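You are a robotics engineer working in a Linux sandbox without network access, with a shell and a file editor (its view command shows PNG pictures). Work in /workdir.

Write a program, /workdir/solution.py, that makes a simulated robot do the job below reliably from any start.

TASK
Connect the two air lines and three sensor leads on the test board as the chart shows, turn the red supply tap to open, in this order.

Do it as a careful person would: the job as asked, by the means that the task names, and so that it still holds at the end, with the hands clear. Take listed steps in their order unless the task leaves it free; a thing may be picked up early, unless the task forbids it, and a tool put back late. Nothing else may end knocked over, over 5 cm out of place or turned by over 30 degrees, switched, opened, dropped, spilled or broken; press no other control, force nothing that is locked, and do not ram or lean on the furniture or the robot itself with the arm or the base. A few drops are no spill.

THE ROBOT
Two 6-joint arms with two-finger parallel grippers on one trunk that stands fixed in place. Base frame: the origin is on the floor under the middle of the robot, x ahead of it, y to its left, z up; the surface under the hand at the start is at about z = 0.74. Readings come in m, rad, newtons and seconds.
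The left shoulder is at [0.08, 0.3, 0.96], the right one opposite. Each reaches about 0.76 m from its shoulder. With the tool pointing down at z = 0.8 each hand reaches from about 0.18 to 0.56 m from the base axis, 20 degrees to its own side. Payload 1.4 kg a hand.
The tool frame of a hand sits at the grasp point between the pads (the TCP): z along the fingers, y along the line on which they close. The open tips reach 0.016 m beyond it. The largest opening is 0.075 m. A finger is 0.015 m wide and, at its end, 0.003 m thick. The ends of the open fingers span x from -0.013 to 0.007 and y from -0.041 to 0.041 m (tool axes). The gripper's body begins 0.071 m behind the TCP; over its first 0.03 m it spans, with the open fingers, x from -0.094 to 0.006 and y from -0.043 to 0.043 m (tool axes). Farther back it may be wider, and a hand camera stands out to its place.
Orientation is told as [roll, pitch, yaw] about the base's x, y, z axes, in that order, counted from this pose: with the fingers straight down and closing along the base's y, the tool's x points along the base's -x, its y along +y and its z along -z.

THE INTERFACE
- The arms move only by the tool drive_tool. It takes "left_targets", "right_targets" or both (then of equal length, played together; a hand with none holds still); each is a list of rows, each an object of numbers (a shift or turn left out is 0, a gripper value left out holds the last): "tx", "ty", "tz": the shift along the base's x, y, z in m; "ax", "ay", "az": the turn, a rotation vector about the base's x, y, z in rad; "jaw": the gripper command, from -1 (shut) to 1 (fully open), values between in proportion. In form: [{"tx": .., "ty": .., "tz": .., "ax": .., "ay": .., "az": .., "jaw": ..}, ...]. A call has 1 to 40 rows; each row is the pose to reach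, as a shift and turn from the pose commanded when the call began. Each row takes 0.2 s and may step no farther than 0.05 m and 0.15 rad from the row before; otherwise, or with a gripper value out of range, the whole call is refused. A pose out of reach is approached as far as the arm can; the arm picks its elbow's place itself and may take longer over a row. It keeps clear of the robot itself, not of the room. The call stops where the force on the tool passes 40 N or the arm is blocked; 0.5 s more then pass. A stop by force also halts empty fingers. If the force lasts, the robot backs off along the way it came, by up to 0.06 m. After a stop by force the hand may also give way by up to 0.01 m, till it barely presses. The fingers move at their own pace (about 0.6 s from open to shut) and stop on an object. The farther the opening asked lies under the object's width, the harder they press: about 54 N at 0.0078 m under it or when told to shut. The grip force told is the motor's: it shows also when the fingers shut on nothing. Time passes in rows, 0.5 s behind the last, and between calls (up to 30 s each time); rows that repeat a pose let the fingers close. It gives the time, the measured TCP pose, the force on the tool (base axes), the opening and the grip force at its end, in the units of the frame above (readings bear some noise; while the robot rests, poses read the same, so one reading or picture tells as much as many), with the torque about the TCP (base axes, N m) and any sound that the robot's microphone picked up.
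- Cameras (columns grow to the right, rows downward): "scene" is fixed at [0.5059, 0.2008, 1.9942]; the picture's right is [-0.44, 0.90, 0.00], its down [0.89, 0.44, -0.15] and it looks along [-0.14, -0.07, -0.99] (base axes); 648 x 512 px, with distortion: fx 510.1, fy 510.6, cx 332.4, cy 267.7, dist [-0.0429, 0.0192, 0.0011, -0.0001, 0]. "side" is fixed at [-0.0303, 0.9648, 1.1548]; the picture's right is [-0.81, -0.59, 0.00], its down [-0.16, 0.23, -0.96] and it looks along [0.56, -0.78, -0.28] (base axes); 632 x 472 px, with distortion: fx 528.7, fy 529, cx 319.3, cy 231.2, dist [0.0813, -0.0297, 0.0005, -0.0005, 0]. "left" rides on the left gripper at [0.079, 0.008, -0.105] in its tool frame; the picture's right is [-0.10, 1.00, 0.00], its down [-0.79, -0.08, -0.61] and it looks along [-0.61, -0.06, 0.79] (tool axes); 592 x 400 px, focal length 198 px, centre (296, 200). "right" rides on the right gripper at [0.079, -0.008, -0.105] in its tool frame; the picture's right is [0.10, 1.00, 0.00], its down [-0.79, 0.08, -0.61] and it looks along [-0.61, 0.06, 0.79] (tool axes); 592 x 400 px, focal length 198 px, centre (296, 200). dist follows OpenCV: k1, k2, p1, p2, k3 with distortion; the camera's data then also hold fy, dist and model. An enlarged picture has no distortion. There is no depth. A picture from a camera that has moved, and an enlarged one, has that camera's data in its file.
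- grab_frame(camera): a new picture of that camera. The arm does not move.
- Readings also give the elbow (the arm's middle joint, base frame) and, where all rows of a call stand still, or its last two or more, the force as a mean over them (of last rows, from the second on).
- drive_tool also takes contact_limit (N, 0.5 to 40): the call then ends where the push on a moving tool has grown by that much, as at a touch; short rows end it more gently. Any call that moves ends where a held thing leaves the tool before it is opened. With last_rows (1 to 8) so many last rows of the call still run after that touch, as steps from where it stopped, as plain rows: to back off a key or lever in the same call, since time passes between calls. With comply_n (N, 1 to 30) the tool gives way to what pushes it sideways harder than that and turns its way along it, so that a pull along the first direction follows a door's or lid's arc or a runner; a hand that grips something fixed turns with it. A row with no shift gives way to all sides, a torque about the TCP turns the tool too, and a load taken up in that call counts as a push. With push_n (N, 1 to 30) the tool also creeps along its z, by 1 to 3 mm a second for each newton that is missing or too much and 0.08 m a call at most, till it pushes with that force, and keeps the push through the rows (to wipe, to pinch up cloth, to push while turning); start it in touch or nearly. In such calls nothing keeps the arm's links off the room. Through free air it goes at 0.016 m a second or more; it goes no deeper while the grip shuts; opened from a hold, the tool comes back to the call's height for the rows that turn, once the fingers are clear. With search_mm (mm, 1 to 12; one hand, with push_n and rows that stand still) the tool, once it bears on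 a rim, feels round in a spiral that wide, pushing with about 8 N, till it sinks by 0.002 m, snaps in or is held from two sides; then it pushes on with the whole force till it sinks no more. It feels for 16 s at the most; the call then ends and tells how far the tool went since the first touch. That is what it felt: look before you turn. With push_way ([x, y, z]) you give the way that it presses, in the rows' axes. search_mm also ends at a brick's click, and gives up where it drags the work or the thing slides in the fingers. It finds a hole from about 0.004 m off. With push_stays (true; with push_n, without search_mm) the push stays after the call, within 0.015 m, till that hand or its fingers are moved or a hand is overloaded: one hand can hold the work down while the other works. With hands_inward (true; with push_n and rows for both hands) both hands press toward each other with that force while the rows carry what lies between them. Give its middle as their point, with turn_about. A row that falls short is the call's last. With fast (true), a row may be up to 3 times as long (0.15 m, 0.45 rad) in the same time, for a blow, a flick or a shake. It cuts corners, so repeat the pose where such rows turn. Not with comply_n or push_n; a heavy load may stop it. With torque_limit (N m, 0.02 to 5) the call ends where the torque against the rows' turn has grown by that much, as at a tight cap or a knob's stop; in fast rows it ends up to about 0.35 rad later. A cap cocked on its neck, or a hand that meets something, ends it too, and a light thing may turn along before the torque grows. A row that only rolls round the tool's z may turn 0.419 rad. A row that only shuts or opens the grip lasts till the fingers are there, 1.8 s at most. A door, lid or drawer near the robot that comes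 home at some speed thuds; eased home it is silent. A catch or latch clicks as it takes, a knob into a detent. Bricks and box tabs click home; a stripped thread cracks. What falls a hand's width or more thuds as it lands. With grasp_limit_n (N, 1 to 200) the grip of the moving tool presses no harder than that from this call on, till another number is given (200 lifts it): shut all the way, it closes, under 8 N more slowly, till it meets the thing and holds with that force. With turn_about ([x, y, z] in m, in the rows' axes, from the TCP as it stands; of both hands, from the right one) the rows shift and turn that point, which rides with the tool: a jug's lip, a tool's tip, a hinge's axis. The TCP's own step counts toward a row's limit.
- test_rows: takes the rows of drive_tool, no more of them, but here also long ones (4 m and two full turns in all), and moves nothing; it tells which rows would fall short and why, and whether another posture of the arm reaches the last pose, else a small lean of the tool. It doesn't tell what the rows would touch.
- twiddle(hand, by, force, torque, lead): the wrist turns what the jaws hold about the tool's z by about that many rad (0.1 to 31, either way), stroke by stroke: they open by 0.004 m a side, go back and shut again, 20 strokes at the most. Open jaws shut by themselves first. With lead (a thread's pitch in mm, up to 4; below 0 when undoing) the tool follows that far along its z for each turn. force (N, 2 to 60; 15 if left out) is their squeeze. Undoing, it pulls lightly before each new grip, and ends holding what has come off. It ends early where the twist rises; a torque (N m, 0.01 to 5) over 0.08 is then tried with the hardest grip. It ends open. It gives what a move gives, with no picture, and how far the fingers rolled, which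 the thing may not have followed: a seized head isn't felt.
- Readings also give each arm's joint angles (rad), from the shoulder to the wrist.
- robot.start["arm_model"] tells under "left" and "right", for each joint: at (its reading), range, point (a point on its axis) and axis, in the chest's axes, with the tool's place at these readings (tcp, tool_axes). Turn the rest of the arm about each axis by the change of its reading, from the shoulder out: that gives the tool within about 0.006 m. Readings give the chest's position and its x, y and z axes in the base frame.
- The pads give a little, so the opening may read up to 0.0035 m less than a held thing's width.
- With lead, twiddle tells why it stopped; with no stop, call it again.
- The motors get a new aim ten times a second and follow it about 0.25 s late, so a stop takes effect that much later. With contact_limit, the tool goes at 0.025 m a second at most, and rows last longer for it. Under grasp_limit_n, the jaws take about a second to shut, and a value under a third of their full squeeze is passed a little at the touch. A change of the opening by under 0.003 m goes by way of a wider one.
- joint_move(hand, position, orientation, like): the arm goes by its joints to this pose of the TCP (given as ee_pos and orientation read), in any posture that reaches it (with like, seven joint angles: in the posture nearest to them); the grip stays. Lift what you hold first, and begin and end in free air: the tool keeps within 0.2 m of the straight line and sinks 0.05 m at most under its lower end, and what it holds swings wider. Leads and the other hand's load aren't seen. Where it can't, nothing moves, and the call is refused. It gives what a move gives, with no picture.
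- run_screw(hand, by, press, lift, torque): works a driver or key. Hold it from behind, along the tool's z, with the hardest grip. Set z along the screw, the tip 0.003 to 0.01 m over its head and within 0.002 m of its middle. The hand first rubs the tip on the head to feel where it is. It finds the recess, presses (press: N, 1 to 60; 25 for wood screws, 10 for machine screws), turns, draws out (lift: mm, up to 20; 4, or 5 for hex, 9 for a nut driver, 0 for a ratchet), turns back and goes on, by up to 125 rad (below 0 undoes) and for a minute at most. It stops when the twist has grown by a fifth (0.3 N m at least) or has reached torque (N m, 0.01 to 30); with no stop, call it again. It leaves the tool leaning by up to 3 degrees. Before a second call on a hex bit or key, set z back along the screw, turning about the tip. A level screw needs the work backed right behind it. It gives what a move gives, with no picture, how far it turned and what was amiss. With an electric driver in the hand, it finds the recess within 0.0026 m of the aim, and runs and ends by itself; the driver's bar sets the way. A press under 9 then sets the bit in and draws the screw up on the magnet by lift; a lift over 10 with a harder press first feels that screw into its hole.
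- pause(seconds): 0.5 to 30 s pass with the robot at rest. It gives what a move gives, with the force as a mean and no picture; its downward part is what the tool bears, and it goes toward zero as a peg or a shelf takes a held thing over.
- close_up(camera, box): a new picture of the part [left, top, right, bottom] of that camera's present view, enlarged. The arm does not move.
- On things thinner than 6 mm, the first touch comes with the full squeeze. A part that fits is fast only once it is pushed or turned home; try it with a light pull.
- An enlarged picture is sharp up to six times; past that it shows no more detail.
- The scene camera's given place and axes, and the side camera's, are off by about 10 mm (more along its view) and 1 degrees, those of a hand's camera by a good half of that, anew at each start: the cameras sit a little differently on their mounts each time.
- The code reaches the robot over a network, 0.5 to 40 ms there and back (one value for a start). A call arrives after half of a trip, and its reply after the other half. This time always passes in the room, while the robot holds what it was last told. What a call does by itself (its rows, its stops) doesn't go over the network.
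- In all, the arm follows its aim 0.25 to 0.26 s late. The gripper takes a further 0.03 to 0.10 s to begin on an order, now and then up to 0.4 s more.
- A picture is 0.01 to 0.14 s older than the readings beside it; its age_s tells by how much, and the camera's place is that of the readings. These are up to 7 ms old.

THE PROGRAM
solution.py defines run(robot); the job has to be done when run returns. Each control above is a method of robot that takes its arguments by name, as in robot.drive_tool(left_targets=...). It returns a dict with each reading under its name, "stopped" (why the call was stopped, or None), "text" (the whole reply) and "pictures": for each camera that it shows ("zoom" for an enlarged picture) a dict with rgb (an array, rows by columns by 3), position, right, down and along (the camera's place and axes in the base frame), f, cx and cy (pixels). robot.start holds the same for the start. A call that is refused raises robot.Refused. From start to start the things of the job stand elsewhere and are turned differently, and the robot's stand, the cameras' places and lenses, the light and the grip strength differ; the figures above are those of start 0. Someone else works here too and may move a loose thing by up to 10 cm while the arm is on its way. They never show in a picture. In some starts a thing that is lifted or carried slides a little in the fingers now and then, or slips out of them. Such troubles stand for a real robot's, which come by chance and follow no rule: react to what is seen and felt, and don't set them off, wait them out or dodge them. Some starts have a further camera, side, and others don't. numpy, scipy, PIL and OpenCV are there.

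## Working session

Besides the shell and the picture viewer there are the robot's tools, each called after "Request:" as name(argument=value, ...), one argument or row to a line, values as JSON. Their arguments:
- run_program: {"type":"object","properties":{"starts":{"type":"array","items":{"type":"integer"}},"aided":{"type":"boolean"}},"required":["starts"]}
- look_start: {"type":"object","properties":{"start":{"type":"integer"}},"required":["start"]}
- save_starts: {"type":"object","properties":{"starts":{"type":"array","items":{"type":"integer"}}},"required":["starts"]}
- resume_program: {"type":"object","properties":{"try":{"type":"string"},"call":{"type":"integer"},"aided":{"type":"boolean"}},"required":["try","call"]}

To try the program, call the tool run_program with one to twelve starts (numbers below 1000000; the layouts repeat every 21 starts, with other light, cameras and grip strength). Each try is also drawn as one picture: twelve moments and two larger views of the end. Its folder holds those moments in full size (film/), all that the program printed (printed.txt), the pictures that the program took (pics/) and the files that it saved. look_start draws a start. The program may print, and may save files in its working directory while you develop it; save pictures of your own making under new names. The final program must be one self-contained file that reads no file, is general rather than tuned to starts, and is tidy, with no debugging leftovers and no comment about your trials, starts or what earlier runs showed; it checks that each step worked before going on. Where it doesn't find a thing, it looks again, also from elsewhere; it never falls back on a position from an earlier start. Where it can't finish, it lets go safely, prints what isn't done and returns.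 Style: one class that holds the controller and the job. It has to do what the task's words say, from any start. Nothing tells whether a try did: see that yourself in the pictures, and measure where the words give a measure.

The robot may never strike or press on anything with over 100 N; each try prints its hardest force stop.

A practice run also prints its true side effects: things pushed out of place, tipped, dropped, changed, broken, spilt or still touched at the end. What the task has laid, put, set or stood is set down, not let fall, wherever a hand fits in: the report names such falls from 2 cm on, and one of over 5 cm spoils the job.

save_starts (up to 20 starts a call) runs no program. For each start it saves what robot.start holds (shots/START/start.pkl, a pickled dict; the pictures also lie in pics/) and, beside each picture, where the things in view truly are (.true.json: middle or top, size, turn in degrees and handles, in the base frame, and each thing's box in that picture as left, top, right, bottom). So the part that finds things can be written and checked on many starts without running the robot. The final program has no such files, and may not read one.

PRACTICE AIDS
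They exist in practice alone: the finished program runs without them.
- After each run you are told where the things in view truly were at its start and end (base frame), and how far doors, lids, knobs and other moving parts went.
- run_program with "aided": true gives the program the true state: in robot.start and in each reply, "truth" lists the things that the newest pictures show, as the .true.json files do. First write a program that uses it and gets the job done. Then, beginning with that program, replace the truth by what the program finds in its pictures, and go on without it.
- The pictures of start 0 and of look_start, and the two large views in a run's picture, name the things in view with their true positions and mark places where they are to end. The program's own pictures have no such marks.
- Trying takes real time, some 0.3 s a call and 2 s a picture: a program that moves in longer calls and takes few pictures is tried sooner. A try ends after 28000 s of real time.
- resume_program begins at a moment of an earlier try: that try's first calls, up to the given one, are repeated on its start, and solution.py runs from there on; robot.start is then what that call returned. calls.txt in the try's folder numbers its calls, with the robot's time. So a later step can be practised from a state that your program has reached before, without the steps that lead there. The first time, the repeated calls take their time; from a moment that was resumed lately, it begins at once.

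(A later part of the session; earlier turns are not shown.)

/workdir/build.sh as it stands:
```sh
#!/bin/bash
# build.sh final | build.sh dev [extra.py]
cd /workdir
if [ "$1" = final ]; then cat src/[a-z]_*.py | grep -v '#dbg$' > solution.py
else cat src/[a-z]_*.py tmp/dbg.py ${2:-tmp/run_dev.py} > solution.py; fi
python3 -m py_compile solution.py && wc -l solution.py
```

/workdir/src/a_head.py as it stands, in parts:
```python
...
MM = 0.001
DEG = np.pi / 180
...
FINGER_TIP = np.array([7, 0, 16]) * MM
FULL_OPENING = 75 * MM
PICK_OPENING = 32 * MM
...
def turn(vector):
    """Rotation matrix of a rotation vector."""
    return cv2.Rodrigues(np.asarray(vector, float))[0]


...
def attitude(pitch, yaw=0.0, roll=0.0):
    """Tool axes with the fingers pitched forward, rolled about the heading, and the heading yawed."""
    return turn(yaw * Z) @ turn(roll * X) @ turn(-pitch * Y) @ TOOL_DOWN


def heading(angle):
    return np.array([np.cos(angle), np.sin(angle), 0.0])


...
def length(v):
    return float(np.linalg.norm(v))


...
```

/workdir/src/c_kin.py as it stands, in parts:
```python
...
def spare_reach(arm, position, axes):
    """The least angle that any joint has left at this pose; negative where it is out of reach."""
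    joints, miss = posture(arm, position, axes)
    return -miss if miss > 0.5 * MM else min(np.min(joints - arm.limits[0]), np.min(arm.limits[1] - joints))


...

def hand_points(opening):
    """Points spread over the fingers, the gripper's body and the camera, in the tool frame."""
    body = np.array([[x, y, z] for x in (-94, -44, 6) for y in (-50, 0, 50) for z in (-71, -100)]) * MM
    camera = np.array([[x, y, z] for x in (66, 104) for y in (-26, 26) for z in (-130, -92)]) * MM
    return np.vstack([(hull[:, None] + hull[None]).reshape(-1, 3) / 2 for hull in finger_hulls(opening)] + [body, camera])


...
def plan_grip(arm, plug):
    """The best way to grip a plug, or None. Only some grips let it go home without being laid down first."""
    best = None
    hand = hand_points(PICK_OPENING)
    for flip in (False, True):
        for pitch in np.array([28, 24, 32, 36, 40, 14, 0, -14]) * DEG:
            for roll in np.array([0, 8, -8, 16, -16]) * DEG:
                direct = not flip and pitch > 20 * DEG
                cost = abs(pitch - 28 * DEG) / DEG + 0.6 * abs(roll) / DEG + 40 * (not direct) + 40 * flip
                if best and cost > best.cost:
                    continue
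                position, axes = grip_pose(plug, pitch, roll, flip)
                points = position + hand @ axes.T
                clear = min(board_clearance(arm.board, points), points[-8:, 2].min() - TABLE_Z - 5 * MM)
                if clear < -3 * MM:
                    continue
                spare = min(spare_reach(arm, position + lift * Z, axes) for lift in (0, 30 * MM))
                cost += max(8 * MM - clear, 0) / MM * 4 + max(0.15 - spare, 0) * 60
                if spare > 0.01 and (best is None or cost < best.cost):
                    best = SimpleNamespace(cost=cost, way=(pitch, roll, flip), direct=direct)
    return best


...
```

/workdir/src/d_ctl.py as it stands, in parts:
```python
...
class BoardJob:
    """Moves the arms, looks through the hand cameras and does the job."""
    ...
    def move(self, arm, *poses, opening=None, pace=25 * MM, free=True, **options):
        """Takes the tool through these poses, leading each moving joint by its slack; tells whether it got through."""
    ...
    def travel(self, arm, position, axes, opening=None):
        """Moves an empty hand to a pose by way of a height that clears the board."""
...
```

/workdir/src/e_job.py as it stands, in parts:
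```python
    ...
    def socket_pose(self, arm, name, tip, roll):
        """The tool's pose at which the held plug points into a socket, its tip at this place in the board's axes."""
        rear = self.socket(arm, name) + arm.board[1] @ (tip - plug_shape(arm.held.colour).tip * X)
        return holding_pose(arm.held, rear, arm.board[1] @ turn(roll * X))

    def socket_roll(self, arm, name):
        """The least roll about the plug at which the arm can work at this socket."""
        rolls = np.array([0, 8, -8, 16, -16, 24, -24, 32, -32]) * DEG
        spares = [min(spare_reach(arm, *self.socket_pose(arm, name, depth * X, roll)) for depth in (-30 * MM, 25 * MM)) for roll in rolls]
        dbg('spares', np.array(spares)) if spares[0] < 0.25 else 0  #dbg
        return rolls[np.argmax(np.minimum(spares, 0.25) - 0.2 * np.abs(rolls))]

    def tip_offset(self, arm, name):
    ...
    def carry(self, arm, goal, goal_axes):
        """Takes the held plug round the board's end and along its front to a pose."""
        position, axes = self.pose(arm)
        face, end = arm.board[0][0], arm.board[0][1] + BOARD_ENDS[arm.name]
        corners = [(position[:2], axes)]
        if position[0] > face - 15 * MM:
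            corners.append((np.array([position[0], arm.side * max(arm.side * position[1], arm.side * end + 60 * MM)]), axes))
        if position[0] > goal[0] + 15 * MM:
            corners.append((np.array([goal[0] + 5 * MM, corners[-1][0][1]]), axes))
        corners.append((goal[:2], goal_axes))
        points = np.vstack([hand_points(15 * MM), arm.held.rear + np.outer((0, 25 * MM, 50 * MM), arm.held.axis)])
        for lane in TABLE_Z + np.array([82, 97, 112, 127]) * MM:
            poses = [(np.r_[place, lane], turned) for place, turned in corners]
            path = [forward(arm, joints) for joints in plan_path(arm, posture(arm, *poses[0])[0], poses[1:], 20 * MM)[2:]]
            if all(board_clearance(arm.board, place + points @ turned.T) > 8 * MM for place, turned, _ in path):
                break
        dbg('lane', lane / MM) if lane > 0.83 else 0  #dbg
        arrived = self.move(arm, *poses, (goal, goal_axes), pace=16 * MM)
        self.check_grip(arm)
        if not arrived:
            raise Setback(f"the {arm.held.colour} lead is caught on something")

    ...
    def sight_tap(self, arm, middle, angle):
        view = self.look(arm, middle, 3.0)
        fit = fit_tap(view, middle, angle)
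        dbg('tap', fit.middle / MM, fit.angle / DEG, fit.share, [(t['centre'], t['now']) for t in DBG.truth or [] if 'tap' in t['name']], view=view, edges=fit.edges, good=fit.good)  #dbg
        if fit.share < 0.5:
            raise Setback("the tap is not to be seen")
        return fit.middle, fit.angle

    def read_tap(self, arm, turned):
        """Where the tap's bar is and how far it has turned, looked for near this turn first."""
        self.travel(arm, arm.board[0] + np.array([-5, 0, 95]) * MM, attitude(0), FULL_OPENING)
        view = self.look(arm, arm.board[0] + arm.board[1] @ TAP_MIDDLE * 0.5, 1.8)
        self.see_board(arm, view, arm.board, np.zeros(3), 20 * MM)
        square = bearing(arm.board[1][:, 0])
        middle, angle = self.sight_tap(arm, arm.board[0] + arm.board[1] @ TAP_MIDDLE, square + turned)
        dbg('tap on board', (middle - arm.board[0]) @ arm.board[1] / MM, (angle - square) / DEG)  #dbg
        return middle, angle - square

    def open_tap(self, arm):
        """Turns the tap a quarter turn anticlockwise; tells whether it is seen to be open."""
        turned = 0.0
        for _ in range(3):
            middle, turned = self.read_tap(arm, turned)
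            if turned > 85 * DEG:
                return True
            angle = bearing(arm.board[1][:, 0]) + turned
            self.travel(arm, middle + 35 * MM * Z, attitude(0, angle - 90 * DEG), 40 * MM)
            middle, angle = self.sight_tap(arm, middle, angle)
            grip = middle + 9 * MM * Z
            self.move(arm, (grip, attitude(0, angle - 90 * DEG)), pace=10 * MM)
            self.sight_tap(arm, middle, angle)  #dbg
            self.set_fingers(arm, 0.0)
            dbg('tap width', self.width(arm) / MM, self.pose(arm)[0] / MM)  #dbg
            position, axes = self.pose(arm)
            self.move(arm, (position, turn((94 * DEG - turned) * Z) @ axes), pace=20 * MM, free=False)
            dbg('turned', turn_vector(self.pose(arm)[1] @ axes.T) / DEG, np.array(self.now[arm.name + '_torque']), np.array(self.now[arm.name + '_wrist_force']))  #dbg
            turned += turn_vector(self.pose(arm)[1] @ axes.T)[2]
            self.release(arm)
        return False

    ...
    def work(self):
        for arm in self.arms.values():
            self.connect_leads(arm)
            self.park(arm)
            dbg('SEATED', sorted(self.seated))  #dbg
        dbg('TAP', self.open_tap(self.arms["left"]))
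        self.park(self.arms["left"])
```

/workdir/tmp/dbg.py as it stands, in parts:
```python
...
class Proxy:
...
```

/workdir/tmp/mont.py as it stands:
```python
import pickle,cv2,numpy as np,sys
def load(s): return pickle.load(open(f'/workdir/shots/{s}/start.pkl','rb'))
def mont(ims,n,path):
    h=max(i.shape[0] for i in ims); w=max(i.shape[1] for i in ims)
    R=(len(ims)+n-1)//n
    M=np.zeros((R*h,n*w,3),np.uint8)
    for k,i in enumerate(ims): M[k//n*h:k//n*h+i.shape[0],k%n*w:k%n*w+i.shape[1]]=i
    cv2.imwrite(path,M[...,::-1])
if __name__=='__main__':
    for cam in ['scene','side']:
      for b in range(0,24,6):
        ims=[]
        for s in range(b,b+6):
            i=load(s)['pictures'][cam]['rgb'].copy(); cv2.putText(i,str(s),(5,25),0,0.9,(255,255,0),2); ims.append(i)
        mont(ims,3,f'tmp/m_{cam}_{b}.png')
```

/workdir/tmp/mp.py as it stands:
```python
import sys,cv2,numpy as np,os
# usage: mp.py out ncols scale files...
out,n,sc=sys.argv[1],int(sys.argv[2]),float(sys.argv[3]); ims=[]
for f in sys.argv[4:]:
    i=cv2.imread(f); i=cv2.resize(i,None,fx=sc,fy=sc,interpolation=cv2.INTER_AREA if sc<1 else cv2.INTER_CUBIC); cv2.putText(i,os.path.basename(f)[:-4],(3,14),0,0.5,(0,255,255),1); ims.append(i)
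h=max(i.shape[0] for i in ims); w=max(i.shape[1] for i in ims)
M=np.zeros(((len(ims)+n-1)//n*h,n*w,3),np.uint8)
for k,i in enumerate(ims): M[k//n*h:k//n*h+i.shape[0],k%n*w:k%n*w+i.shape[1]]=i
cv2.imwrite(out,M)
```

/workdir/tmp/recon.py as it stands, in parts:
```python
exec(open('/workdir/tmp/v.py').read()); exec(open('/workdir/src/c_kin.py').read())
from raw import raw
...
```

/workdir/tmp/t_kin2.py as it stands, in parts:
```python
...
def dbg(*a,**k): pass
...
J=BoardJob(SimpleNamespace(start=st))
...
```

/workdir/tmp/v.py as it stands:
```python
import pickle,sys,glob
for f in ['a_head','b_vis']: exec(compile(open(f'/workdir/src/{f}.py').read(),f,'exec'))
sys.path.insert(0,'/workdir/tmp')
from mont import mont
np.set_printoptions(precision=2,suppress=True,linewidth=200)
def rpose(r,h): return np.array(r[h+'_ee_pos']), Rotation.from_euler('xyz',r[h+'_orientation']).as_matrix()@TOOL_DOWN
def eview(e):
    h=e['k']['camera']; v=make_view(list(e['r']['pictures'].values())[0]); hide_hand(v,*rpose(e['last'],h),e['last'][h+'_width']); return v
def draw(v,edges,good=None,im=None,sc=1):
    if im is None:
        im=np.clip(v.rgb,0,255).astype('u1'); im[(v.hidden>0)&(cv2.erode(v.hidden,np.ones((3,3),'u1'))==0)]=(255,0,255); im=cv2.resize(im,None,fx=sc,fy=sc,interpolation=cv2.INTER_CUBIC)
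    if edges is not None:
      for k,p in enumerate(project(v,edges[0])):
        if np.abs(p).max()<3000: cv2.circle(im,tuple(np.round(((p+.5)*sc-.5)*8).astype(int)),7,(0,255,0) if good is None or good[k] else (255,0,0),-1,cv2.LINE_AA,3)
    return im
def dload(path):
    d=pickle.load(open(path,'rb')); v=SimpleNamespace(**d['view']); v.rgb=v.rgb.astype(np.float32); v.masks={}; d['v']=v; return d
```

View /workdir/tmp/m.png

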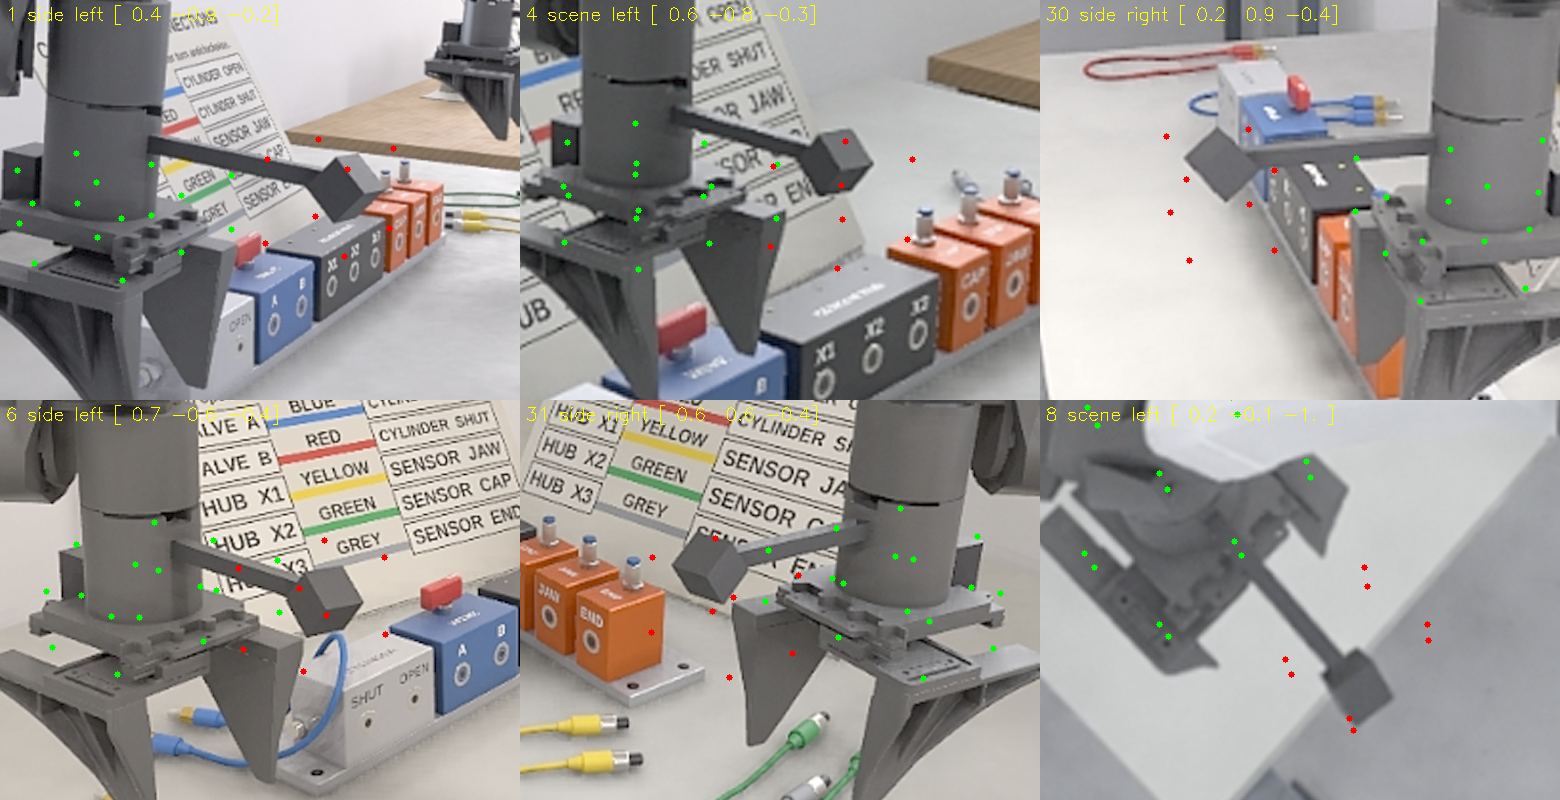

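```bash
cd /workdir && python3 - <<'E'
p='src/c_kin.py'; s=open(p).read()
s=s.replace('''def hand_points(opening):''','''def hand_points(arm, opening):''')
s=s.replace('''    camera = np.array([[x, y, z] for x in (66, 104) for y in (-26, 26) for z in (-130, -92)]) * MM
''','''    camera = arm.camera.eye + np.array([[x, y, z] for x in (-12, 12) for y in (-12, 12) for z in (0, -24)]) * MM @ arm.camera.axes
''')
s=s.replace("hand_points(PICK_OPENING)","hand_points(arm, PICK_OPENING)")
open(p,'w').write(s)
p='src/e_job.py'; s=open(p).read()
s=s.replace("hand_points(15 * MM)","hand_points(arm, 15 * MM)")
s=s.replace('''        rolls = np.array([0, 8, -8, 16, -16, 24, -24, 32, -32]) * DEG
        spares = [min(spare_reach(arm, *self.socket_pose(arm, name, depth * X, roll)) for depth in (-30 * MM, 25 * MM)) for roll in rolls]
        dbg('spares', np.array(spares)) if spares[0] < 0.25 else 0  #dbg
        return rolls[np.argmax(np.minimum(spares, 0.25) - 0.2 * np.abs(rolls))]
''','''        rolls = np.arange(-30, 31, 5) * DEG
        spares = [min(spare_reach(arm, *self.socket_pose(arm, name, depth * X, roll)) for depth in (-30 * MM, 15 * MM)) for roll in rolls]
        dbg('spares', np.array(spares)) if spares[6] < 0.35 else 0  #dbg
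        return rolls[np.argmax(np.minimum(spares, 0.35) - 0.2 * np.abs(rolls))]
''')
s=s.replace('''        self.travel(arm, arm.board[0] + np.array([-5, 0, 95]) * MM, attitude(0), FULL_OPENING)''','''        self.travel(arm, arm.board[0] + np.array([15, 0, 100]) * MM, attitude(10 * DEG), FULL_OPENING)''')
s=s.replace('''            self.travel(arm, middle + 35 * MM * Z, attitude(0, angle - 90 * DEG), 40 * MM)
            middle, angle = self.sight_tap(arm, middle, angle)
            grip = middle + 9 * MM * Z
            self.move(arm, (grip, attitude(0, angle - 90 * DEG)), pace=10 * MM)
''','''            position, axes = tap_pose(middle, angle)
            self.travel(arm, position + 25 * MM * Z, axes, 40 * MM)
            middle, angle = self.sight_tap(arm, middle, angle)
            self.move(arm, tap_pose(middle, angle), pace=10 * MM)
''')
s=s.replace('''            self.move(arm, (position, turn((94 * DEG - turned) * Z) @ axes), pace=20 * MM, free=False)
''','''            swings = [turn(share * (94 * DEG - turned) * Z) for share in np.linspace(0.1, 1, 10)]
            self.move(arm, *[(middle + swing @ (position - middle), swing @ axes) for swing in swings], pace=30 * MM, free=False)
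''')
open(p,'w').write(s)
open('src/c_kin.py','a').write('''

def tap_pose(middle, angle):
    """The tool's pose for gripping across the tap's bar, leaning along it to gain reach."""
    axes = attitude(22 * DEG, angle - 90 * DEG)
    return middle - 7 * MM * (Z + heading(angle - 90 * DEG)) - axes @ FINGER_TIP, axes
''')
E
cat >> tmp/t_kin2.py <<'E'
a=J.arms['left']
for x,y in ((0.494,0.115),(0.494,0.265),(0.544,0.165),(0.544,0.265)):
    m=np.array([x,y,0.834]); print(x,y,[round(spare_reach(a,tap_pose(m,an*DEG)[0]+h*Z,tap_pose(m,an*DEG)[1]),2) for an in (0,45,94) for h in (0,0.025)], spare_reach(a,np.array([x-0.03,y,0.882]),attitude(10*DEG)))
E
python3 tmp/t_kin2.py | tail -25 | sed 's/np.float64//g'; ./build.sh dev
```

```text
0 [0.494, 0.215] green [(0, 28, 0), (2, 28, 0)]
1 [0.494, 0.165]
2 [0.494, 0.165]
3 [0.494, 0.215] blue [(0, 28, 0), (4, 24, 0)]
4 [0.494, 0.215]
5 [0.544, 0.265] yellow [(5, 28, 8), (0, 28, 0)]
6 [0.494, 0.165] blue [(6, 28, -8), (59, 14, -8)]
7 [0.494, 0.165] grey [(0, 28, 0), (4, 32, 0)]
8 [0.544, 0.165] blue [(0, 28, 0), (10, 28, -16)] red [(8, 36, 0), (8, 36, 0)] grey [(5, 28, -8), (10, 28, -16)]
9 [0.494, 0.265] red [(5, 28, 8), (0, 28, 0)]
10 [0.494, 0.165]
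11 [0.494, 0.165] blue [(0, 28, 0), (22, 40, -16)] green [(25, 28, 8), (0, 28, 0)]
12 [0.494, 0.115] grey [(8, 36, 0), (8, 36, 0)]
13 [0.544, 0.265] blue [(8, 36, 0), (4, 32, 0)] green [(3, 28, 0), (2, 28, 0)]
14 [0.494, 0.265] red [None, (10, 28, 16)] yellow [(78, 0, 16), (3, 28, 0)]
15 [0.494, 0.265] blue [(0, 28, 0), (14, 24, -16)] yellow [None, (53, 40, 16)]
16 [0.494, 0.265]
17 [0.494, 0.165]
18 [0.544, 0.215] blue [(5, 28, -8), None] red [(17, 40, 8), (8, 36, 0)] yellow [(1, 28, 0), (0, 28, 0)] grey [(0, 28, 0), (4, 32, 0)]
19 [0.494, 0.165] red [(0, 28, 0), (4, 32, 0)] yellow [None, (0, 28, 0)] grey [(0, 28, 0), (9, 32, -8)]
20 [0.494, 0.165] yellow [None, (39, 24, 16)]
0.494 0.115 [(0.52), (0.43), (0.84), (0.75), (0.82), (0.73)] 0.4271640699917152
0.494 0.265 [(0.44), (0.35), (0.83), (0.74), (0.95), (0.87)] 0.5453333987455038
0.544 0.165 [(0.31), (0.22), (0.72), (0.63), (0.76), (0.68)] 0.32241006167476294
0.544 0.265 [(0.26), (0.17), (0.7), (0.62), (0.84), (0.76)] 0.40385174403692226
1320 solution.py
```

Request:
run_program(
  starts=[1,4,17],
  aided=true,
)

```text
start 1: the program crashed; ended at 405 s after 326 calls; force stops 0; side effects: none; picture: runs/013_start1/film.png
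truly, at the start (base frame, m): blue air line middle [0.431, 0.422, 0.745]; blue air plug middle [0.549, 0.446, 0.747], turned -92.0 degrees; blue air plug middle [0.556, 0.395, 0.747], turned -92.0 degrees; red air line middle [0.38, 0.481, 0.746]; red air plug middle [0.49, 0.544, 0.747], turned -69.0 degrees; red air plug middle [0.493, 0.509, 0.747], turned -63.0 degrees; yellow sensor lead middle [0.342, -0.362, 0.743]; yellow sensor plug middle [0.446, -0.299, 0.747], turned -71.0 degrees; yellow sensor plug middle [0.462, -0.346, 0.747], turned -71.0 degrees; green sensor lead middle [0.501, -0.439, 0.743]; green sensor plug middle [0.594, -0.361, 0.747], turned -62.0 degrees; green sensor plug middle [0.618, -0.405, 0.747], turned -62.0 degrees; grey sensor lead middle [0.294, -0.512, 0.743]; grey sensor plug middle [0.414, -0.491, 0.747], turned -92.0 degrees; grey sensor plug middle [0.412, -0.541, 0.747], turned -92.0 degrees; red supply tap middle [0.494, 0.165, 0.834], turned to 0.0 degrees (shut 0.0, open 90.0)
truly, at the end (base frame, m): blue air line middle [0.315, 0.212, 0.753]; blue air plug middle [0.436, 0.191, 0.782], turned -90.0 degrees; blue air plug middle [0.423, 0.232, 0.747], turned -70.0 degrees; red air line middle [0.307, 0.316, 0.748]; red air plug middle [0.339, 0.437, 0.748], turned -26.0 degrees; red air plug middle [0.385, 0.409, 0.748], turned -30.0 degrees; yellow sensor lead middle [0.347, -0.034, 0.768]; yellow sensor plug middle [0.433, -0.146, 0.782], turned -91.0 degrees; yellow sensor plug middle [0.433, 0.076, 0.782], turned -90.0 degrees; green sensor lead middle [0.329, -0.041, 0.765]; green sensor plug middle [0.433, -0.09, 0.782], turned -90.0 degrees; green sensor plug middle [0.433, 0.025, 0.783], turned -90.0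 degrees; grey sensor lead middle [0.344, -0.111, 0.763]; grey sensor plug middle [0.433, -0.202, 0.782], turned -90.0 degrees; grey sensor plug middle [0.433, -0.026, 0.782], turned -89.0 degrees; red supply tap middle [0.494, 0.165, 0.834], turned to 0.0 degrees (shut 0.0, open 90.0)
truly, parts that move: red supply tap turns from 0 (shut) to 90 (open) degrees: 0 at the start, 0 to 0 on the way, 0 at the end
Setback: the blue plug is not where it was.
Setback: the blue plug is not where it was.
Setback: the blue plug is not where it was.
Setback: the blue plug is not where it was.
Setback: the blue plug is not where it was.
Setback: the blue plug is not where it was.
Setback: the blue plug is not where it was.
Setback: the blue plug is not where it was.
Setback: socket END is not to be seen.
Traceback (most recent call last):
  File "solution.py", line 1320, in run
    BoardJob(Proxy(robot)).work()
    ~~~~~~~~~~~~~~~~~~~~~~~~~~~^^
  File "solution.py", line 1270, in work
    dbg('TAP', self.open_tap(self.arms["left"]))
               ~~~~~~~~~~~~~^^^^^^^^^^^^^^^^^^^
  File "solution.py", line 1243, in open_tap
    middle, turned = self.read_tap(arm, turned)
                     ~~~~~~~~~~~~~^^^^^^^^^^^^^
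  File "solution.py", line 1233, in read_tap
    self.see_board(arm, view, arm.board, np.zeros(3), 20 * MM)
    ~~~~~~~~~~~~~~^^^^^^^^^^^^^^^^^^^^^^^^^^^^^^^^^^^^^^^^^^^^
  File "solution.py", line 870, in see_board
    dbg('board', fit.count, fit.share, fit.params[:3] / MM, turn_vector(fit.axes) / DEG, view=view, edges=placed(board_edges(), fit.origin, fit.axes), good=fit.good, quiet=good and doubt < 20 * MM)  #dbg
    ~~~^^^^^^^^^^^^^^^^^^^^^^^^^^^^^^^^^^^^^^^^^^^^^^^^^^^^^^^^^^^^^^^^^^^^^^^^^^^^^^^^^^^^^^^^^^^^^^^^^^^^^^^^^^^^^^^^^^^^^^^^^^^^^^^^^^^^^^^^^^^^^^^^^^^^^^^^^^^^^^^^^^^^^^^^^^^^^^^^^^^^^^^^^^^^^^
  File "solution.py", line 1298, in dbg
    print('~' * quiet + f'c{DBG.calls} t{DBG.clock:.0f}{tag}', *[f(x) for x in a], flush=True, file=DBG.file)
          ~~~~^~~~~~~
TypeError: can't multiply sequence by non-int of type 'numpy.bool'

start 4: the program crashed; ended at 737 s after 598 calls; force stops 0; side effects: none; picture: runs/013_start4/film.png
truly, at the start (base frame, m): blue air line middle [0.276, 0.385, 0.744]; blue air plug middle [0.399, 0.404, 0.747], turned -93.0 degrees; blue air plug middle [0.396, 0.355, 0.747], turned -93.0 degrees; red air line middle [0.407, 0.531, 0.744]; red air plug middle [0.522, 0.577, 0.747], turned -80.0 degrees; red air plug middle [0.531, 0.527, 0.747], turned -80.0 degrees; yellow sensor lead middle [0.304, -0.284, 0.743]; yellow sensor plug middle [0.408, -0.221, 0.747], turned -70.0 degrees; yellow sensor plug middle [0.425, -0.268, 0.747], turned -70.0 degrees; green sensor lead middle [0.403, -0.313, 0.744]; green sensor plug middle [0.525, -0.307, 0.747], turned -99.0 degrees; green sensor plug middle [0.516, -0.357, 0.747], turned -100.0 degrees; grey sensor lead middle [0.544, -0.376,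 0.743]; grey sensor plug middle [0.65, -0.339, 0.747], turned -130.0 degrees; grey sensor plug middle [0.618, -0.377, 0.747], turned -130.0 degrees; red supply tap middle [0.494, 0.215, 0.834], turned to 0.0 degrees (shut 0.0, open 90.0)
truly, at the end (base frame, m): blue air line middle [0.317, 0.269, 0.762]; blue air plug middle [0.436, 0.299, 0.782], turned -90.0 degrees; blue air plug middle [0.436, 0.241, 0.782], turned -90.0 degrees; red air line middle [0.277, 0.234, 0.702]; red air plug middle [0.247, 0.266, 0.523], turned -8.0 degrees; red air plug middle [0.436, 0.189, 0.782], turned -89.0 degrees; yellow sensor lead middle [0.347, 0.017, 0.769]; yellow sensor plug middle [0.433, -0.096, 0.782], turned -91.0 degrees; yellow sensor plug middle [0.433, 0.126, 0.782], turned -90.0 degrees; green sensor lead middle [0.318, 0.018, 0.762]; green sensor plug middle [0.433, 0.075, 0.782], turned -90.0 degrees; green sensor plug middle [0.433, -0.04, 0.782], turned -91.0 degrees; grey sensor lead middle [0.328, -0.394, 0.743]; grey sensor plug middle [0.375, -0.302, 0.748], turned -92.0 degrees; grey sensor plug middle [0.392, -0.337, 0.748], turned -84.0 degrees; red supply tap middle [0.494, 0.215, 0.834], turned to 0.0 degrees (shut 0.0, open 90.0)
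truly, parts that move: red supply tap turns from 0 (shut) to 90 (open) degrees: 0 at the start, 0 to 0 on the way, 0 at the end
Setback: no red plug is within reach.
Setback: no red plug is within reach.
Setback: no red plug is within reach.
Setback: no red plug is within reach.
Setback: no red plug is within reach.
Setback: no red plug is within reach.
Setback: the fingers do not get round the grey plug.
Setback: the grey plug is not where it was.
Setback: socket END is not to be seen.
Setback: socket END is not to be seen.
Setback: socket END is not to be seen.
Setback: socket END is not to be seen.
Setback: socket END is not to be seen.
Traceback (most recent call last):
  File "solution.py", line 1320, in run
    BoardJob(Proxy(robot)).work()
    ~~~~~~~~~~~~~~~~~~~~~~~~~~~^^
  File "solution.py", line 1270, in work
    dbg('TAP', self.open_tap(self.arms["left"]))
               ~~~~~~~~~~~~~^^^^^^^^^^^^^^^^^^^
  File "solution.py", line 1243, in open_tap
    middle, turned = self.read_tap(arm, turned)
                     ~~~~~~~~~~~~~^^^^^^^^^^^^^
  File "solution.py", line 1233, in read_tap
    self.see_board(arm, view, arm.board, np.zeros(3), 20 * MM)
    ~~~~~~~~~~~~~~^^^^^^^^^^^^^^^^^^^^^^^^^^^^^^^^^^^^^^^^^^^^
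  File "solution.py", line 870, in see_board
    dbg('board', fit.count, fit.share, fit.params[:3] / MM, turn_vector(fit.axes) / DEG, view=view, edges=placed(board_edges(), fit.origin, fit.axes), good=fit.good, quiet=good and doubt < 20 * MM)  #dbg
    ~~~^^^^^^^^^^^^^^^^^^^^^^^^^^^^^^^^^^^^^^^^^^^^^^^^^^^^^^^^^^^^^^^^^^^^^^^^^^^^^^^^^^^^^^^^^^^^^^^^^^^^^^^^^^^^^^^^^^^^^^^^^^^^^^^^^^^^^^^^^^^^^^^^^^^^^^^^^^^^^^^^^^^^^^^^^^^^^^^^^^^^^^^^^^^^^^
  File "solution.py", line 1298, in dbg
    print('~' * quiet + f'c{DBG.calls} t{DBG.clock:.0f}{tag}', *[f(x) for x in a], flush=True, file=DBG.file)
          ~~~~^~~~~~~
TypeError: can't multiply sequence by non-int of type 'numpy.bool'

start 17: the program crashed; ended at 146 s after 119 calls; force stops 0; side effects: tr red line a is still touched; picture: runs/013_start17/film.png
truly, at the start (base frame, m): blue air line middle [0.248, 0.302, 0.743]; blue air plug middle [0.37, 0.32, 0.747], turned -93.0 degrees; blue air plug middle [0.368, 0.27, 0.747], turned -93.0 degrees; red air line middle [0.262, 0.532, 0.743]; red air plug middle [0.383, 0.553, 0.747], turned -92.0 degrees; red air plug middle [0.382, 0.504, 0.747], turned -92.0 degrees; yellow sensor lead middle [0.282, -0.314, 0.745]; yellow sensor plug middle [0.376, -0.239, 0.747], turned -62.0 degrees; yellow sensor plug middle [0.397, -0.275, 0.747], turned -65.0 degrees; green sensor lead middle [0.303, -0.369, 0.743]; green sensor plug middle [0.421, -0.401, 0.747], turned -116.0 degrees; green sensor plug middle [0.397, -0.445, 0.747], turned -115.0 degrees; grey sensor lead middle [0.421, -0.508, 0.743]; grey sensor plug middle [0.542, -0.511, 0.747], turned -104.0 degrees; grey sensor plug middle [0.531, -0.56, 0.747], turned -104.0 degrees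; red supply tap middle [0.494, 0.165, 0.834], turned to 0.0 degrees (shut 0.0, open 90.0)
truly, at the end (base frame, m): blue air line middle [0.316, 0.22, 0.763]; blue air plug middle [0.436, 0.249, 0.782], turned -90.0 degrees; blue air plug middle [0.435, 0.191, 0.782], turned -90.0 degrees; red air line middle [0.301, 0.201, 0.767]; red air plug middle [0.393, 0.287, 0.794], turned -89.0 degrees; red air plug middle [0.436, 0.139, 0.782], turned -90.0 degrees; yellow sensor lead middle [0.282, -0.314, 0.745]; yellow sensor plug middle [0.376, -0.239, 0.747], turned -62.0 degrees; yellow sensor plug middle [0.397, -0.275, 0.747], turned -65.0 degrees; green sensor lead middle [0.303, -0.369, 0.743]; green sensor plug middle [0.421, -0.401, 0.747], turned -116.0 degrees; green sensor plug middle [0.397, -0.445, 0.747], turned -115.0 degrees; grey sensor lead middle [0.421, -0.508, 0.743]; grey sensor plug middle [0.542, -0.511, 0.747], turned -104.0 degrees; grey sensor plug middle [0.531, -0.56, 0.747], turned -104.0 degrees; red supply tap middle [0.494, 0.165, 0.834], turned to 0.0 degrees (shut 0.0, open 90.0)
truly, parts that move: red supply tap turns from 0 (shut) to 90 (open) degrees: 0 at the start, 0 to 0 on the way, 0 at the end
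Setback: the red plug is not where it was.
Traceback (most recent call last):
  File "solution.py", line 1320, in run
    BoardJob(Proxy(robot)).work()
    ~~~~~~~~~~~~~~~~~~~~~~~~~~~^^
  File "solution.py", line 1267, in work
    self.connect_leads(arm)
    ~~~~~~~~~~~~~~~~~~^^^^^
  File "solution.py", line 1211, in connect_leads
    self.connect_next(arm)
    ~~~~~~~~~~~~~~~~~^^^^^
  File "solution.py", line 1185, in connect_next
    self.insert(arm, names[0])
    ~~~~~~~~~~~^^^^^^^^^^^^^^^
  File "solution.py", line 1122, in insert
    self.see_socket(arm, name, 20 * MM)
    ~~~~~~~~~~~~~~~^^^^^^^^^^^^^^^^^^^^
  File "solution.py", line 892, in see_socket
    if not any(self.see_board(arm, bare, arm.board, SOCKETS[name] * Y, reach) for reach in (doubt, 28 * MM)):
           ~~~^^^^^^^^^^^^^^^^^^^^^^^^^^^^^^^^^^^^^^^^^^^^^^^^^^^^^^^^^^^^^^^^^^^^^^^^^^^^^^^^^^^^^^^^^^^^^^
  File "solution.py", line 892, in <genexpr>
    if not any(self.see_board(arm, bare, arm.board, SOCKETS[name] * Y, reach) for reach in (doubt, 28 * MM)):
               ~~~~~~~~~~~~~~^^^^^^^^^^^^^^^^^^^^^^^^^^^^^^^^^^^^^^^^^^^^^^^^
  File "solution.py", line 870, in see_board
    dbg('board', fit.count, fit.share, fit.params[:3] / MM, turn_vector(fit.axes) / DEG, view=view, edges=placed(board_edges(), fit.origin, fit.axes), good=fit.good, quiet=good and doubt < 20 * MM)  #dbg
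    ~~~^^^^^^^^^^^^^^^^^^^^^^^^^^^^^^^^^^^^^^^^^^^^^^^^^^^^^^^^^^^^^^^^^^^^^^^^^^^^^^^^^^^^^^^^^^^^^^^^^^^^^^^^^^^^^^^^^^^^^^^^^^^^^^^^^^^^^^^^^^^^^^^^^^^^^^^^^^^^^^^^^^^^^^^^^^^^^^^^^^^^^^^^^^^^^^
  File "solution.py", line 1298, in dbg
    print('~' * quiet + f'c{DBG.calls} t{DBG.clock:.0f}{tag}', *[f(x) for x in a], flush=True, file=DBG.file)
          ~~~~^~~~~~~
TypeError: can't multiply sequence by non-int of type 'numpy.bool'
```

```bash
cd /workdir && sed -i "s/print('~' \* quiet/print('~' * bool(quiet)/" tmp/dbg.py && cat > tmp/run_dev.py <<'E'
def run(robot):
    import traceback, io, contextlib
    try:
        with contextlib.redirect_stdout(io.StringIO()): BoardJob(Proxy(robot)).work()
    except Exception: dbg('CRASH', traceback.format_exc()); print('CRASH')
E
grep -v '^~' runs/013_start1/log.txt | cut -c1-190 | sed -n 1,48p
```

```text
c4 t5 calibrate left ([-9.0 -7.8 10.5] [-9.1 -7.5 10.0])
c8 t9<1> board 239 0.729 [0.1 2.3 -7.1] [3.5 2.8 -3.9]
c12 t12<2> found red [467 521 732] 15.7 1  
c12 t12<3> found red [472 484 727] 22.8 0.8  
c13 t15   short [-12.5 16.8 -25.3 8.9 -6.4 5.4] miss [-0.8 -5.0 1.3]
c15 t15<5> found blue [522 387 738] -6.05 1  
c15 t15<6> found blue [519 438 738] -6.46 1  
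c15 t15 plans 2 ((red (0 [28.0 0.0 0.0])) (red (0 [28.0 0.0 0.0])) (blue (30 [28.0 -16.0 0.0])) (blue (0 [28.0 0.0 0.0]))) truth (((549 446 747 -2) (556 395 747 -2)) ((490 544 747 21) (493 5
c15 t15 ===== blue A [519 438 738] -6.46
c17 t19<8> sight [530 444 736] -5.5 -1.98 1
c21 t23 grip miss [-0.95 0.46 -0.87] -3.19 0.845 [-1.8 0.1 4.1]
c25 t34<11> board 123 0.634 [1.7 -12.4 -12.6] [3.4 6.3 -4.4]
c27 t36<12> held [8.0 -0.2 8.0] 29.1 was [7.9 -0.0 8.0] 28.8 0.328 0.778 13.7
c28 t36 tip [-4.9 -2.7 -6.0] [-1.46 -1.33]
c30 t38 tip [-2.4 -3.2 -2.4] [-1.4 -1.7]
c32 t40 tip [-2.2 -0.0 -2.6] [-1.01 -0.39]
c34 t41 tip [-0.78 -0.37 -1.44] [-0.96 -0.39]
c36 t42 tip [0.11 -0.55 0.21] [-1.10 -0.71]
c38 t44 pressed 12 [3.6 0.1 0.1] [-9.0 -0.3 -4.4] ((426 191 783 -1) (417 239 748 20))
c39 t46 TEXT (stopped in row 4 (left hand): the arm was blocked)
c39 t46 snap 20 ((436 191 782 0) (423 232 747 20))
c43 t50<20> home A [0.9 0.3 -1.9] 0.543 0.886
c47 t54<21> found blue [385 178 785] -1.15 0.871  
c47 t54<22> found blue [375 210 747] 18.5 0.866  
c47 t54 plans 1 ((blue (0 [28.0 0.0 0.0])) (blue (0 [28.0 0.0 0.0]))) truth (((436 191 782 0) (423 232 747 20)))
c47 t54 ===== blue OPEN [385 178 785] -1.15
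c49 t58<24> lost ((436 191 782 0) (423 232 747 20))
c49 t58 SETBACK the blue plug is not where it was
c54 t64<25> found blue [374 209 747] 18.2 0.877  
c54 t64<26> found blue [385 178 785] -1.39 0.862  
c54 t64 plans 1 ((blue (0 [28.0 0.0 0.0])) (blue (0 [28.0 0.0 0.0]))) truth (((436 191 782 0) (423 232 747 20)))
c54 t64 ===== blue OPEN [374 209 747] 18.2
c56 t69<28> lost ((436 191 782 0) (423 232 747 20))
c56 t69 SETBACK the blue plug is not where it was
c62 t77<29> found blue [385 179 785] -1.72 0.871  
c62 t77<30> found blue [375 210 747] 19.1 0.868  
c62 t77 plans 1 ((blue (0 [28.0 0.0 0.0])) (blue (0 [28.0 0.0 0.0]))) truth (((436 191 782 0) (423 232 747 20)))
c62 t77 ===== blue OPEN [385 179 785] -1.72
c64 t80<32> lost ((436 191 782 0) (423 232 747 20))
c64 t80 SETBACK the blue plug is not where it was
c69 t86<33> found blue [375 210 746] 18.4 0.875  
c69 t86<34> found blue [385 178 785] -1.34 0.873  
c69 t86 plans 1 ((blue (0 [28.0 0.0 0.0])) (blue (0 [28.0 0.0 0.0]))) truth (((436 191 782 0) (423 232 747 20)))
c69 t86 ===== blue OPEN [375 210 746] 18.4
c71 t91<36> lost ((436 191 782 0) (423 232 747 20))
c71 t91 SETBACK the blue plug is not where it was
c77 t99<37> found blue [375 210 746] 18.1 0.896  
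c77 t99<38> found blue [385 178 784] -1.12 0.867  
```

```bash
cd /workdir && cat > tmp/t_tw.py <<'E'
import sys,re,glob,pickle
exec(open('tmp/v.py').read())
for run in sys.argv[1:]:
    print(run); last=None
    for l in open(run+'/log.txt'):
        m=re.match(r'~?c(\d+) t\d+<(\d+)> board (\d+) ([\d.]+) \[(.*?)\] \[(.*?)\]',l)
        if not m or float(m[4])<0.6: continue
        d=pickle.load(open(f'{run}/d{int(m[2]):03d}.pkl','rb')); eye=d['view']['eye']
        h=min(('left','right'),key=lambda h:length(np.array(d['now'][h+'_ee_pos'])-eye)); p,a=rpose(d['now'],h)
        key=(h,tuple(np.round(p/0.03)))
        if last is not None and last[0]==h and length(p-last[1])<0.045: continue
        last=(h,p)
        r=np.array(list(map(float,m[6].split())))
        print(' ',m[2],h[0],np.round(p*1000),np.round(np.array(d['now'][h+'_orientation'])/DEG),m[3],m[4],'base',r,'tool',np.round(a.T@r,1))
E
python3 tmp/t_tw.py runs/013_start1 runs/013_start4 runs/013_start17
```

```text
runs/013_start1
  1 l [423. 140. 901.] [ -1. -15.   1.] 239 0.729 base [ 3.5  2.8 -3.9] tool [-2.4  2.8  4.7]
  11 l [376. 208. 800.] [  4. -25.  -6.] 123 0.634 base [ 3.4  6.3 -4.4] tool [-0.5  6.3  5.6]
  52 r [418. -59. 898.] [  0. -15.   0.] 267 0.795 base [-1.4  3.5  1.4] tool [ 1.   3.5 -1.7]
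  68 r [ 374. -154.  803.] [ -2. -24.   3.] 152 0.933 base [-1.4  3.8  1.3] tool [ 0.6  3.8 -1.8]
  83 r [375.  74. 799.] [ -2. -24.   2.] 163 0.867 base [-1.8  4.1  1.3] tool [ 1.   4.1 -2. ]
  92 r [420.  71. 793.] [ -3. -25.   1.] 141 0.829 base [-1.6  3.2  0.8] tool [ 1.1  3.2 -1.5]
  104 r [ 386. -208.  811.] [ -2. -24.   3.] 75 0.904 base [-1.5  3.5  0.7] tool [ 0.9  3.5 -1.3]
  119 r [377. -27. 800.] [ -2. -25.   2.] 119 0.804 base [-1.8  4.1  1.2] tool [ 1.   4.1 -1.9]
  134 r [386. -95. 802.] [ -2. -24.   3.] 93 0.886 base [-1.6  4.   1.3] tool [ 0.8  4.  -1.9]
  153 r [383.  23. 802.] [ -1. -25.   2.] 124 0.925 base [-1.9  4.3  1.1] tool [ 1.1  4.3 -1.8]
runs/013_start4
  1 l [422. 140. 899.] [ -0. -15.   0.] 277 0.824 base [-0.5  0.8 -1.9] tool [1.  0.8 1.7]
  14 l [379. 242. 803.] [ -0. -27.  -2.] 168 0.875 base [ 0.2  0.6 -1.9] tool [0.7 0.6 1.8]
  28 l [379. 301. 806.] [  1. -27.  -2.] 113 0.95 base [ 0.5  0.3 -2.2] tool [0.6 0.3 2.2]
  44 l [371. 196. 801.] [  2. -27.  -3.] 102 0.791 base [-0.7  1.6 -3.1] tool [2.1 1.5 2.5]
  57 l [415. 189. 796.] [ -0. -28.  -1.] 99 0.943 base [ 0.2  0.4 -1.5] tool [0.5 0.4 1.4]
  134 r [420. -59. 906.] [ -0. -15.   0.] 252 0.813 base [-0.9  4.3 -0.6] tool [1.  4.3 0.3]
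  148 r [ 376. -104.  801.] [ -2. -23.   1.] 146 0.936 base [-0.9  4.4 -0.6] tool [1.  4.4 0.1]
  153 r [ 420. -102.  788.] [ -1. -23.  -1.] 132 0.943 base [-0.5  3.8 -0.9] tool [0.9 3.8 0.6]
  161 r [388. 119. 800.] [  4. -26.  -2.] 135 0.849 base [-1.2  4.4 -0.4] tool [1.4 4.4 0.1]
  187 r [390. -49. 806.] [ -1. -20.  -0.] 160 0.904 base [-1.1  4.1 -0.6] tool [1.2 4.1 0.1]
  210 r [385.  68. 804.] [ -1. -28.  -0.] 104 0.904 base [-1.2  4.6 -0.1] tool [ 1.1  4.6 -0.6]
  241 r [ 379. -164.  802.] [ -2. -23.   0.] 31 0.795 base [-0.7  4.5 -0.8] tool [1.  4.5 0.3]
runs/013_start17
  1 l [422. 139. 899.] [  0. -15.   0.] 315 0.845 base [ 0.9 -3.   0.4] tool [-1.  -3.  -0.2]
  10 l [384. 186. 806.] [  1. -30.  -1.] 211 0.93 base [ 0.5 -2.5  1. ] tool [-1.  -2.5 -0.7]
  28 l [381. 242. 810.] [  1. -31.   1.] 127 0.907 base [ 1.3 -2.4  0.9] tool [-1.5 -2.4 -0.1]
  42 l [381. 136. 806.] [  2. -31.  -0.] 131 0.897 base [-0.1 -2.4  1. ] tool [-0.4 -2.4 -1. ]
```

```bash
cd /workdir && grep -h "lost\|SETBACK\|width" runs/013_start17/log.txt runs/013_start4/log.txt | cut -c1-150 | head -24; grep -h -B4 "socket END" runs/013_start1/log.txt runs/013_start4/log.txt| cut -c1-150 | head -12; python3 tmp/mp.py tmp/m.png 3 0.9 runs/013_start1/d022_found.jpg runs/013_start1/d028_lost.jpg runs/013_start1/d020_home.jpg runs/013_start17/d*_lost.jpg runs/013_start4/d*_lost.jpg runs/013_start4/d241_board.jpg
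```

```text
c104 t122<52> lost ((317 335 748 49) (436 139 782 0))
c104 t122 SETBACK the red plug is not where it was
c150 t168 SETBACK no red plug is within reach
c180 t201 SETBACK no red plug is within reach
c211 t234 SETBACK no red plug is within reach
c242 t268 SETBACK no red plug is within reach
c273 t301 SETBACK no red plug is within reach
c306 t336 SETBACK no red plug is within reach
c488 t544 SETBACK the fingers do not get round the grey plug
c501 t562<232> lost ((644 -342 747 -42) (618 -377 748 -40))
c501 t562 SETBACK the grey plug is not where it was
c522 t598 SETBACK socket END is not to be seen
c539 t628 SETBACK socket END is not to be seen
c556 t659 SETBACK socket END is not to be seen
c573 t689 SETBACK socket END is not to be seen
c590 t720 SETBACK socket END is not to be seen
~c318 t392<160> board 95 0.88 [-5.0 2.4 -0.4] [-1.7 3.8 1.3]
c318 t392<161> home X2 [-0.83 -0.49 1.42] 0.971 0.818
c321 t396<162> board 16 0.203 [-3.8 8.4 -1.5] [-0.7 3.6 1.5]
c321 t396<163> board 17 0.0955 [-20.0 -26.9 -11.5] [-3.0 4.2 0.4]
c321 t396 SETBACK socket END is not to be seen
--
~c518 t583<240> sight [634 -333 742] -43.1 -1.54 0.946
c518 t583 grip miss [-0.78 -1.16 -0.43] -1.54 0.946 [-4.9 1.2 2.9]
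c522 t598<241> board 31 0.795 [-2.6 3.1 -8.3] [-0.7 4.5 -0.8]
c522 t598<242> board 32 0.821 [-2.6 3.1 -8.3] [-0.8 4.4 -0.8]
c522 t598 SETBACK socket END is not to be seen
--
```

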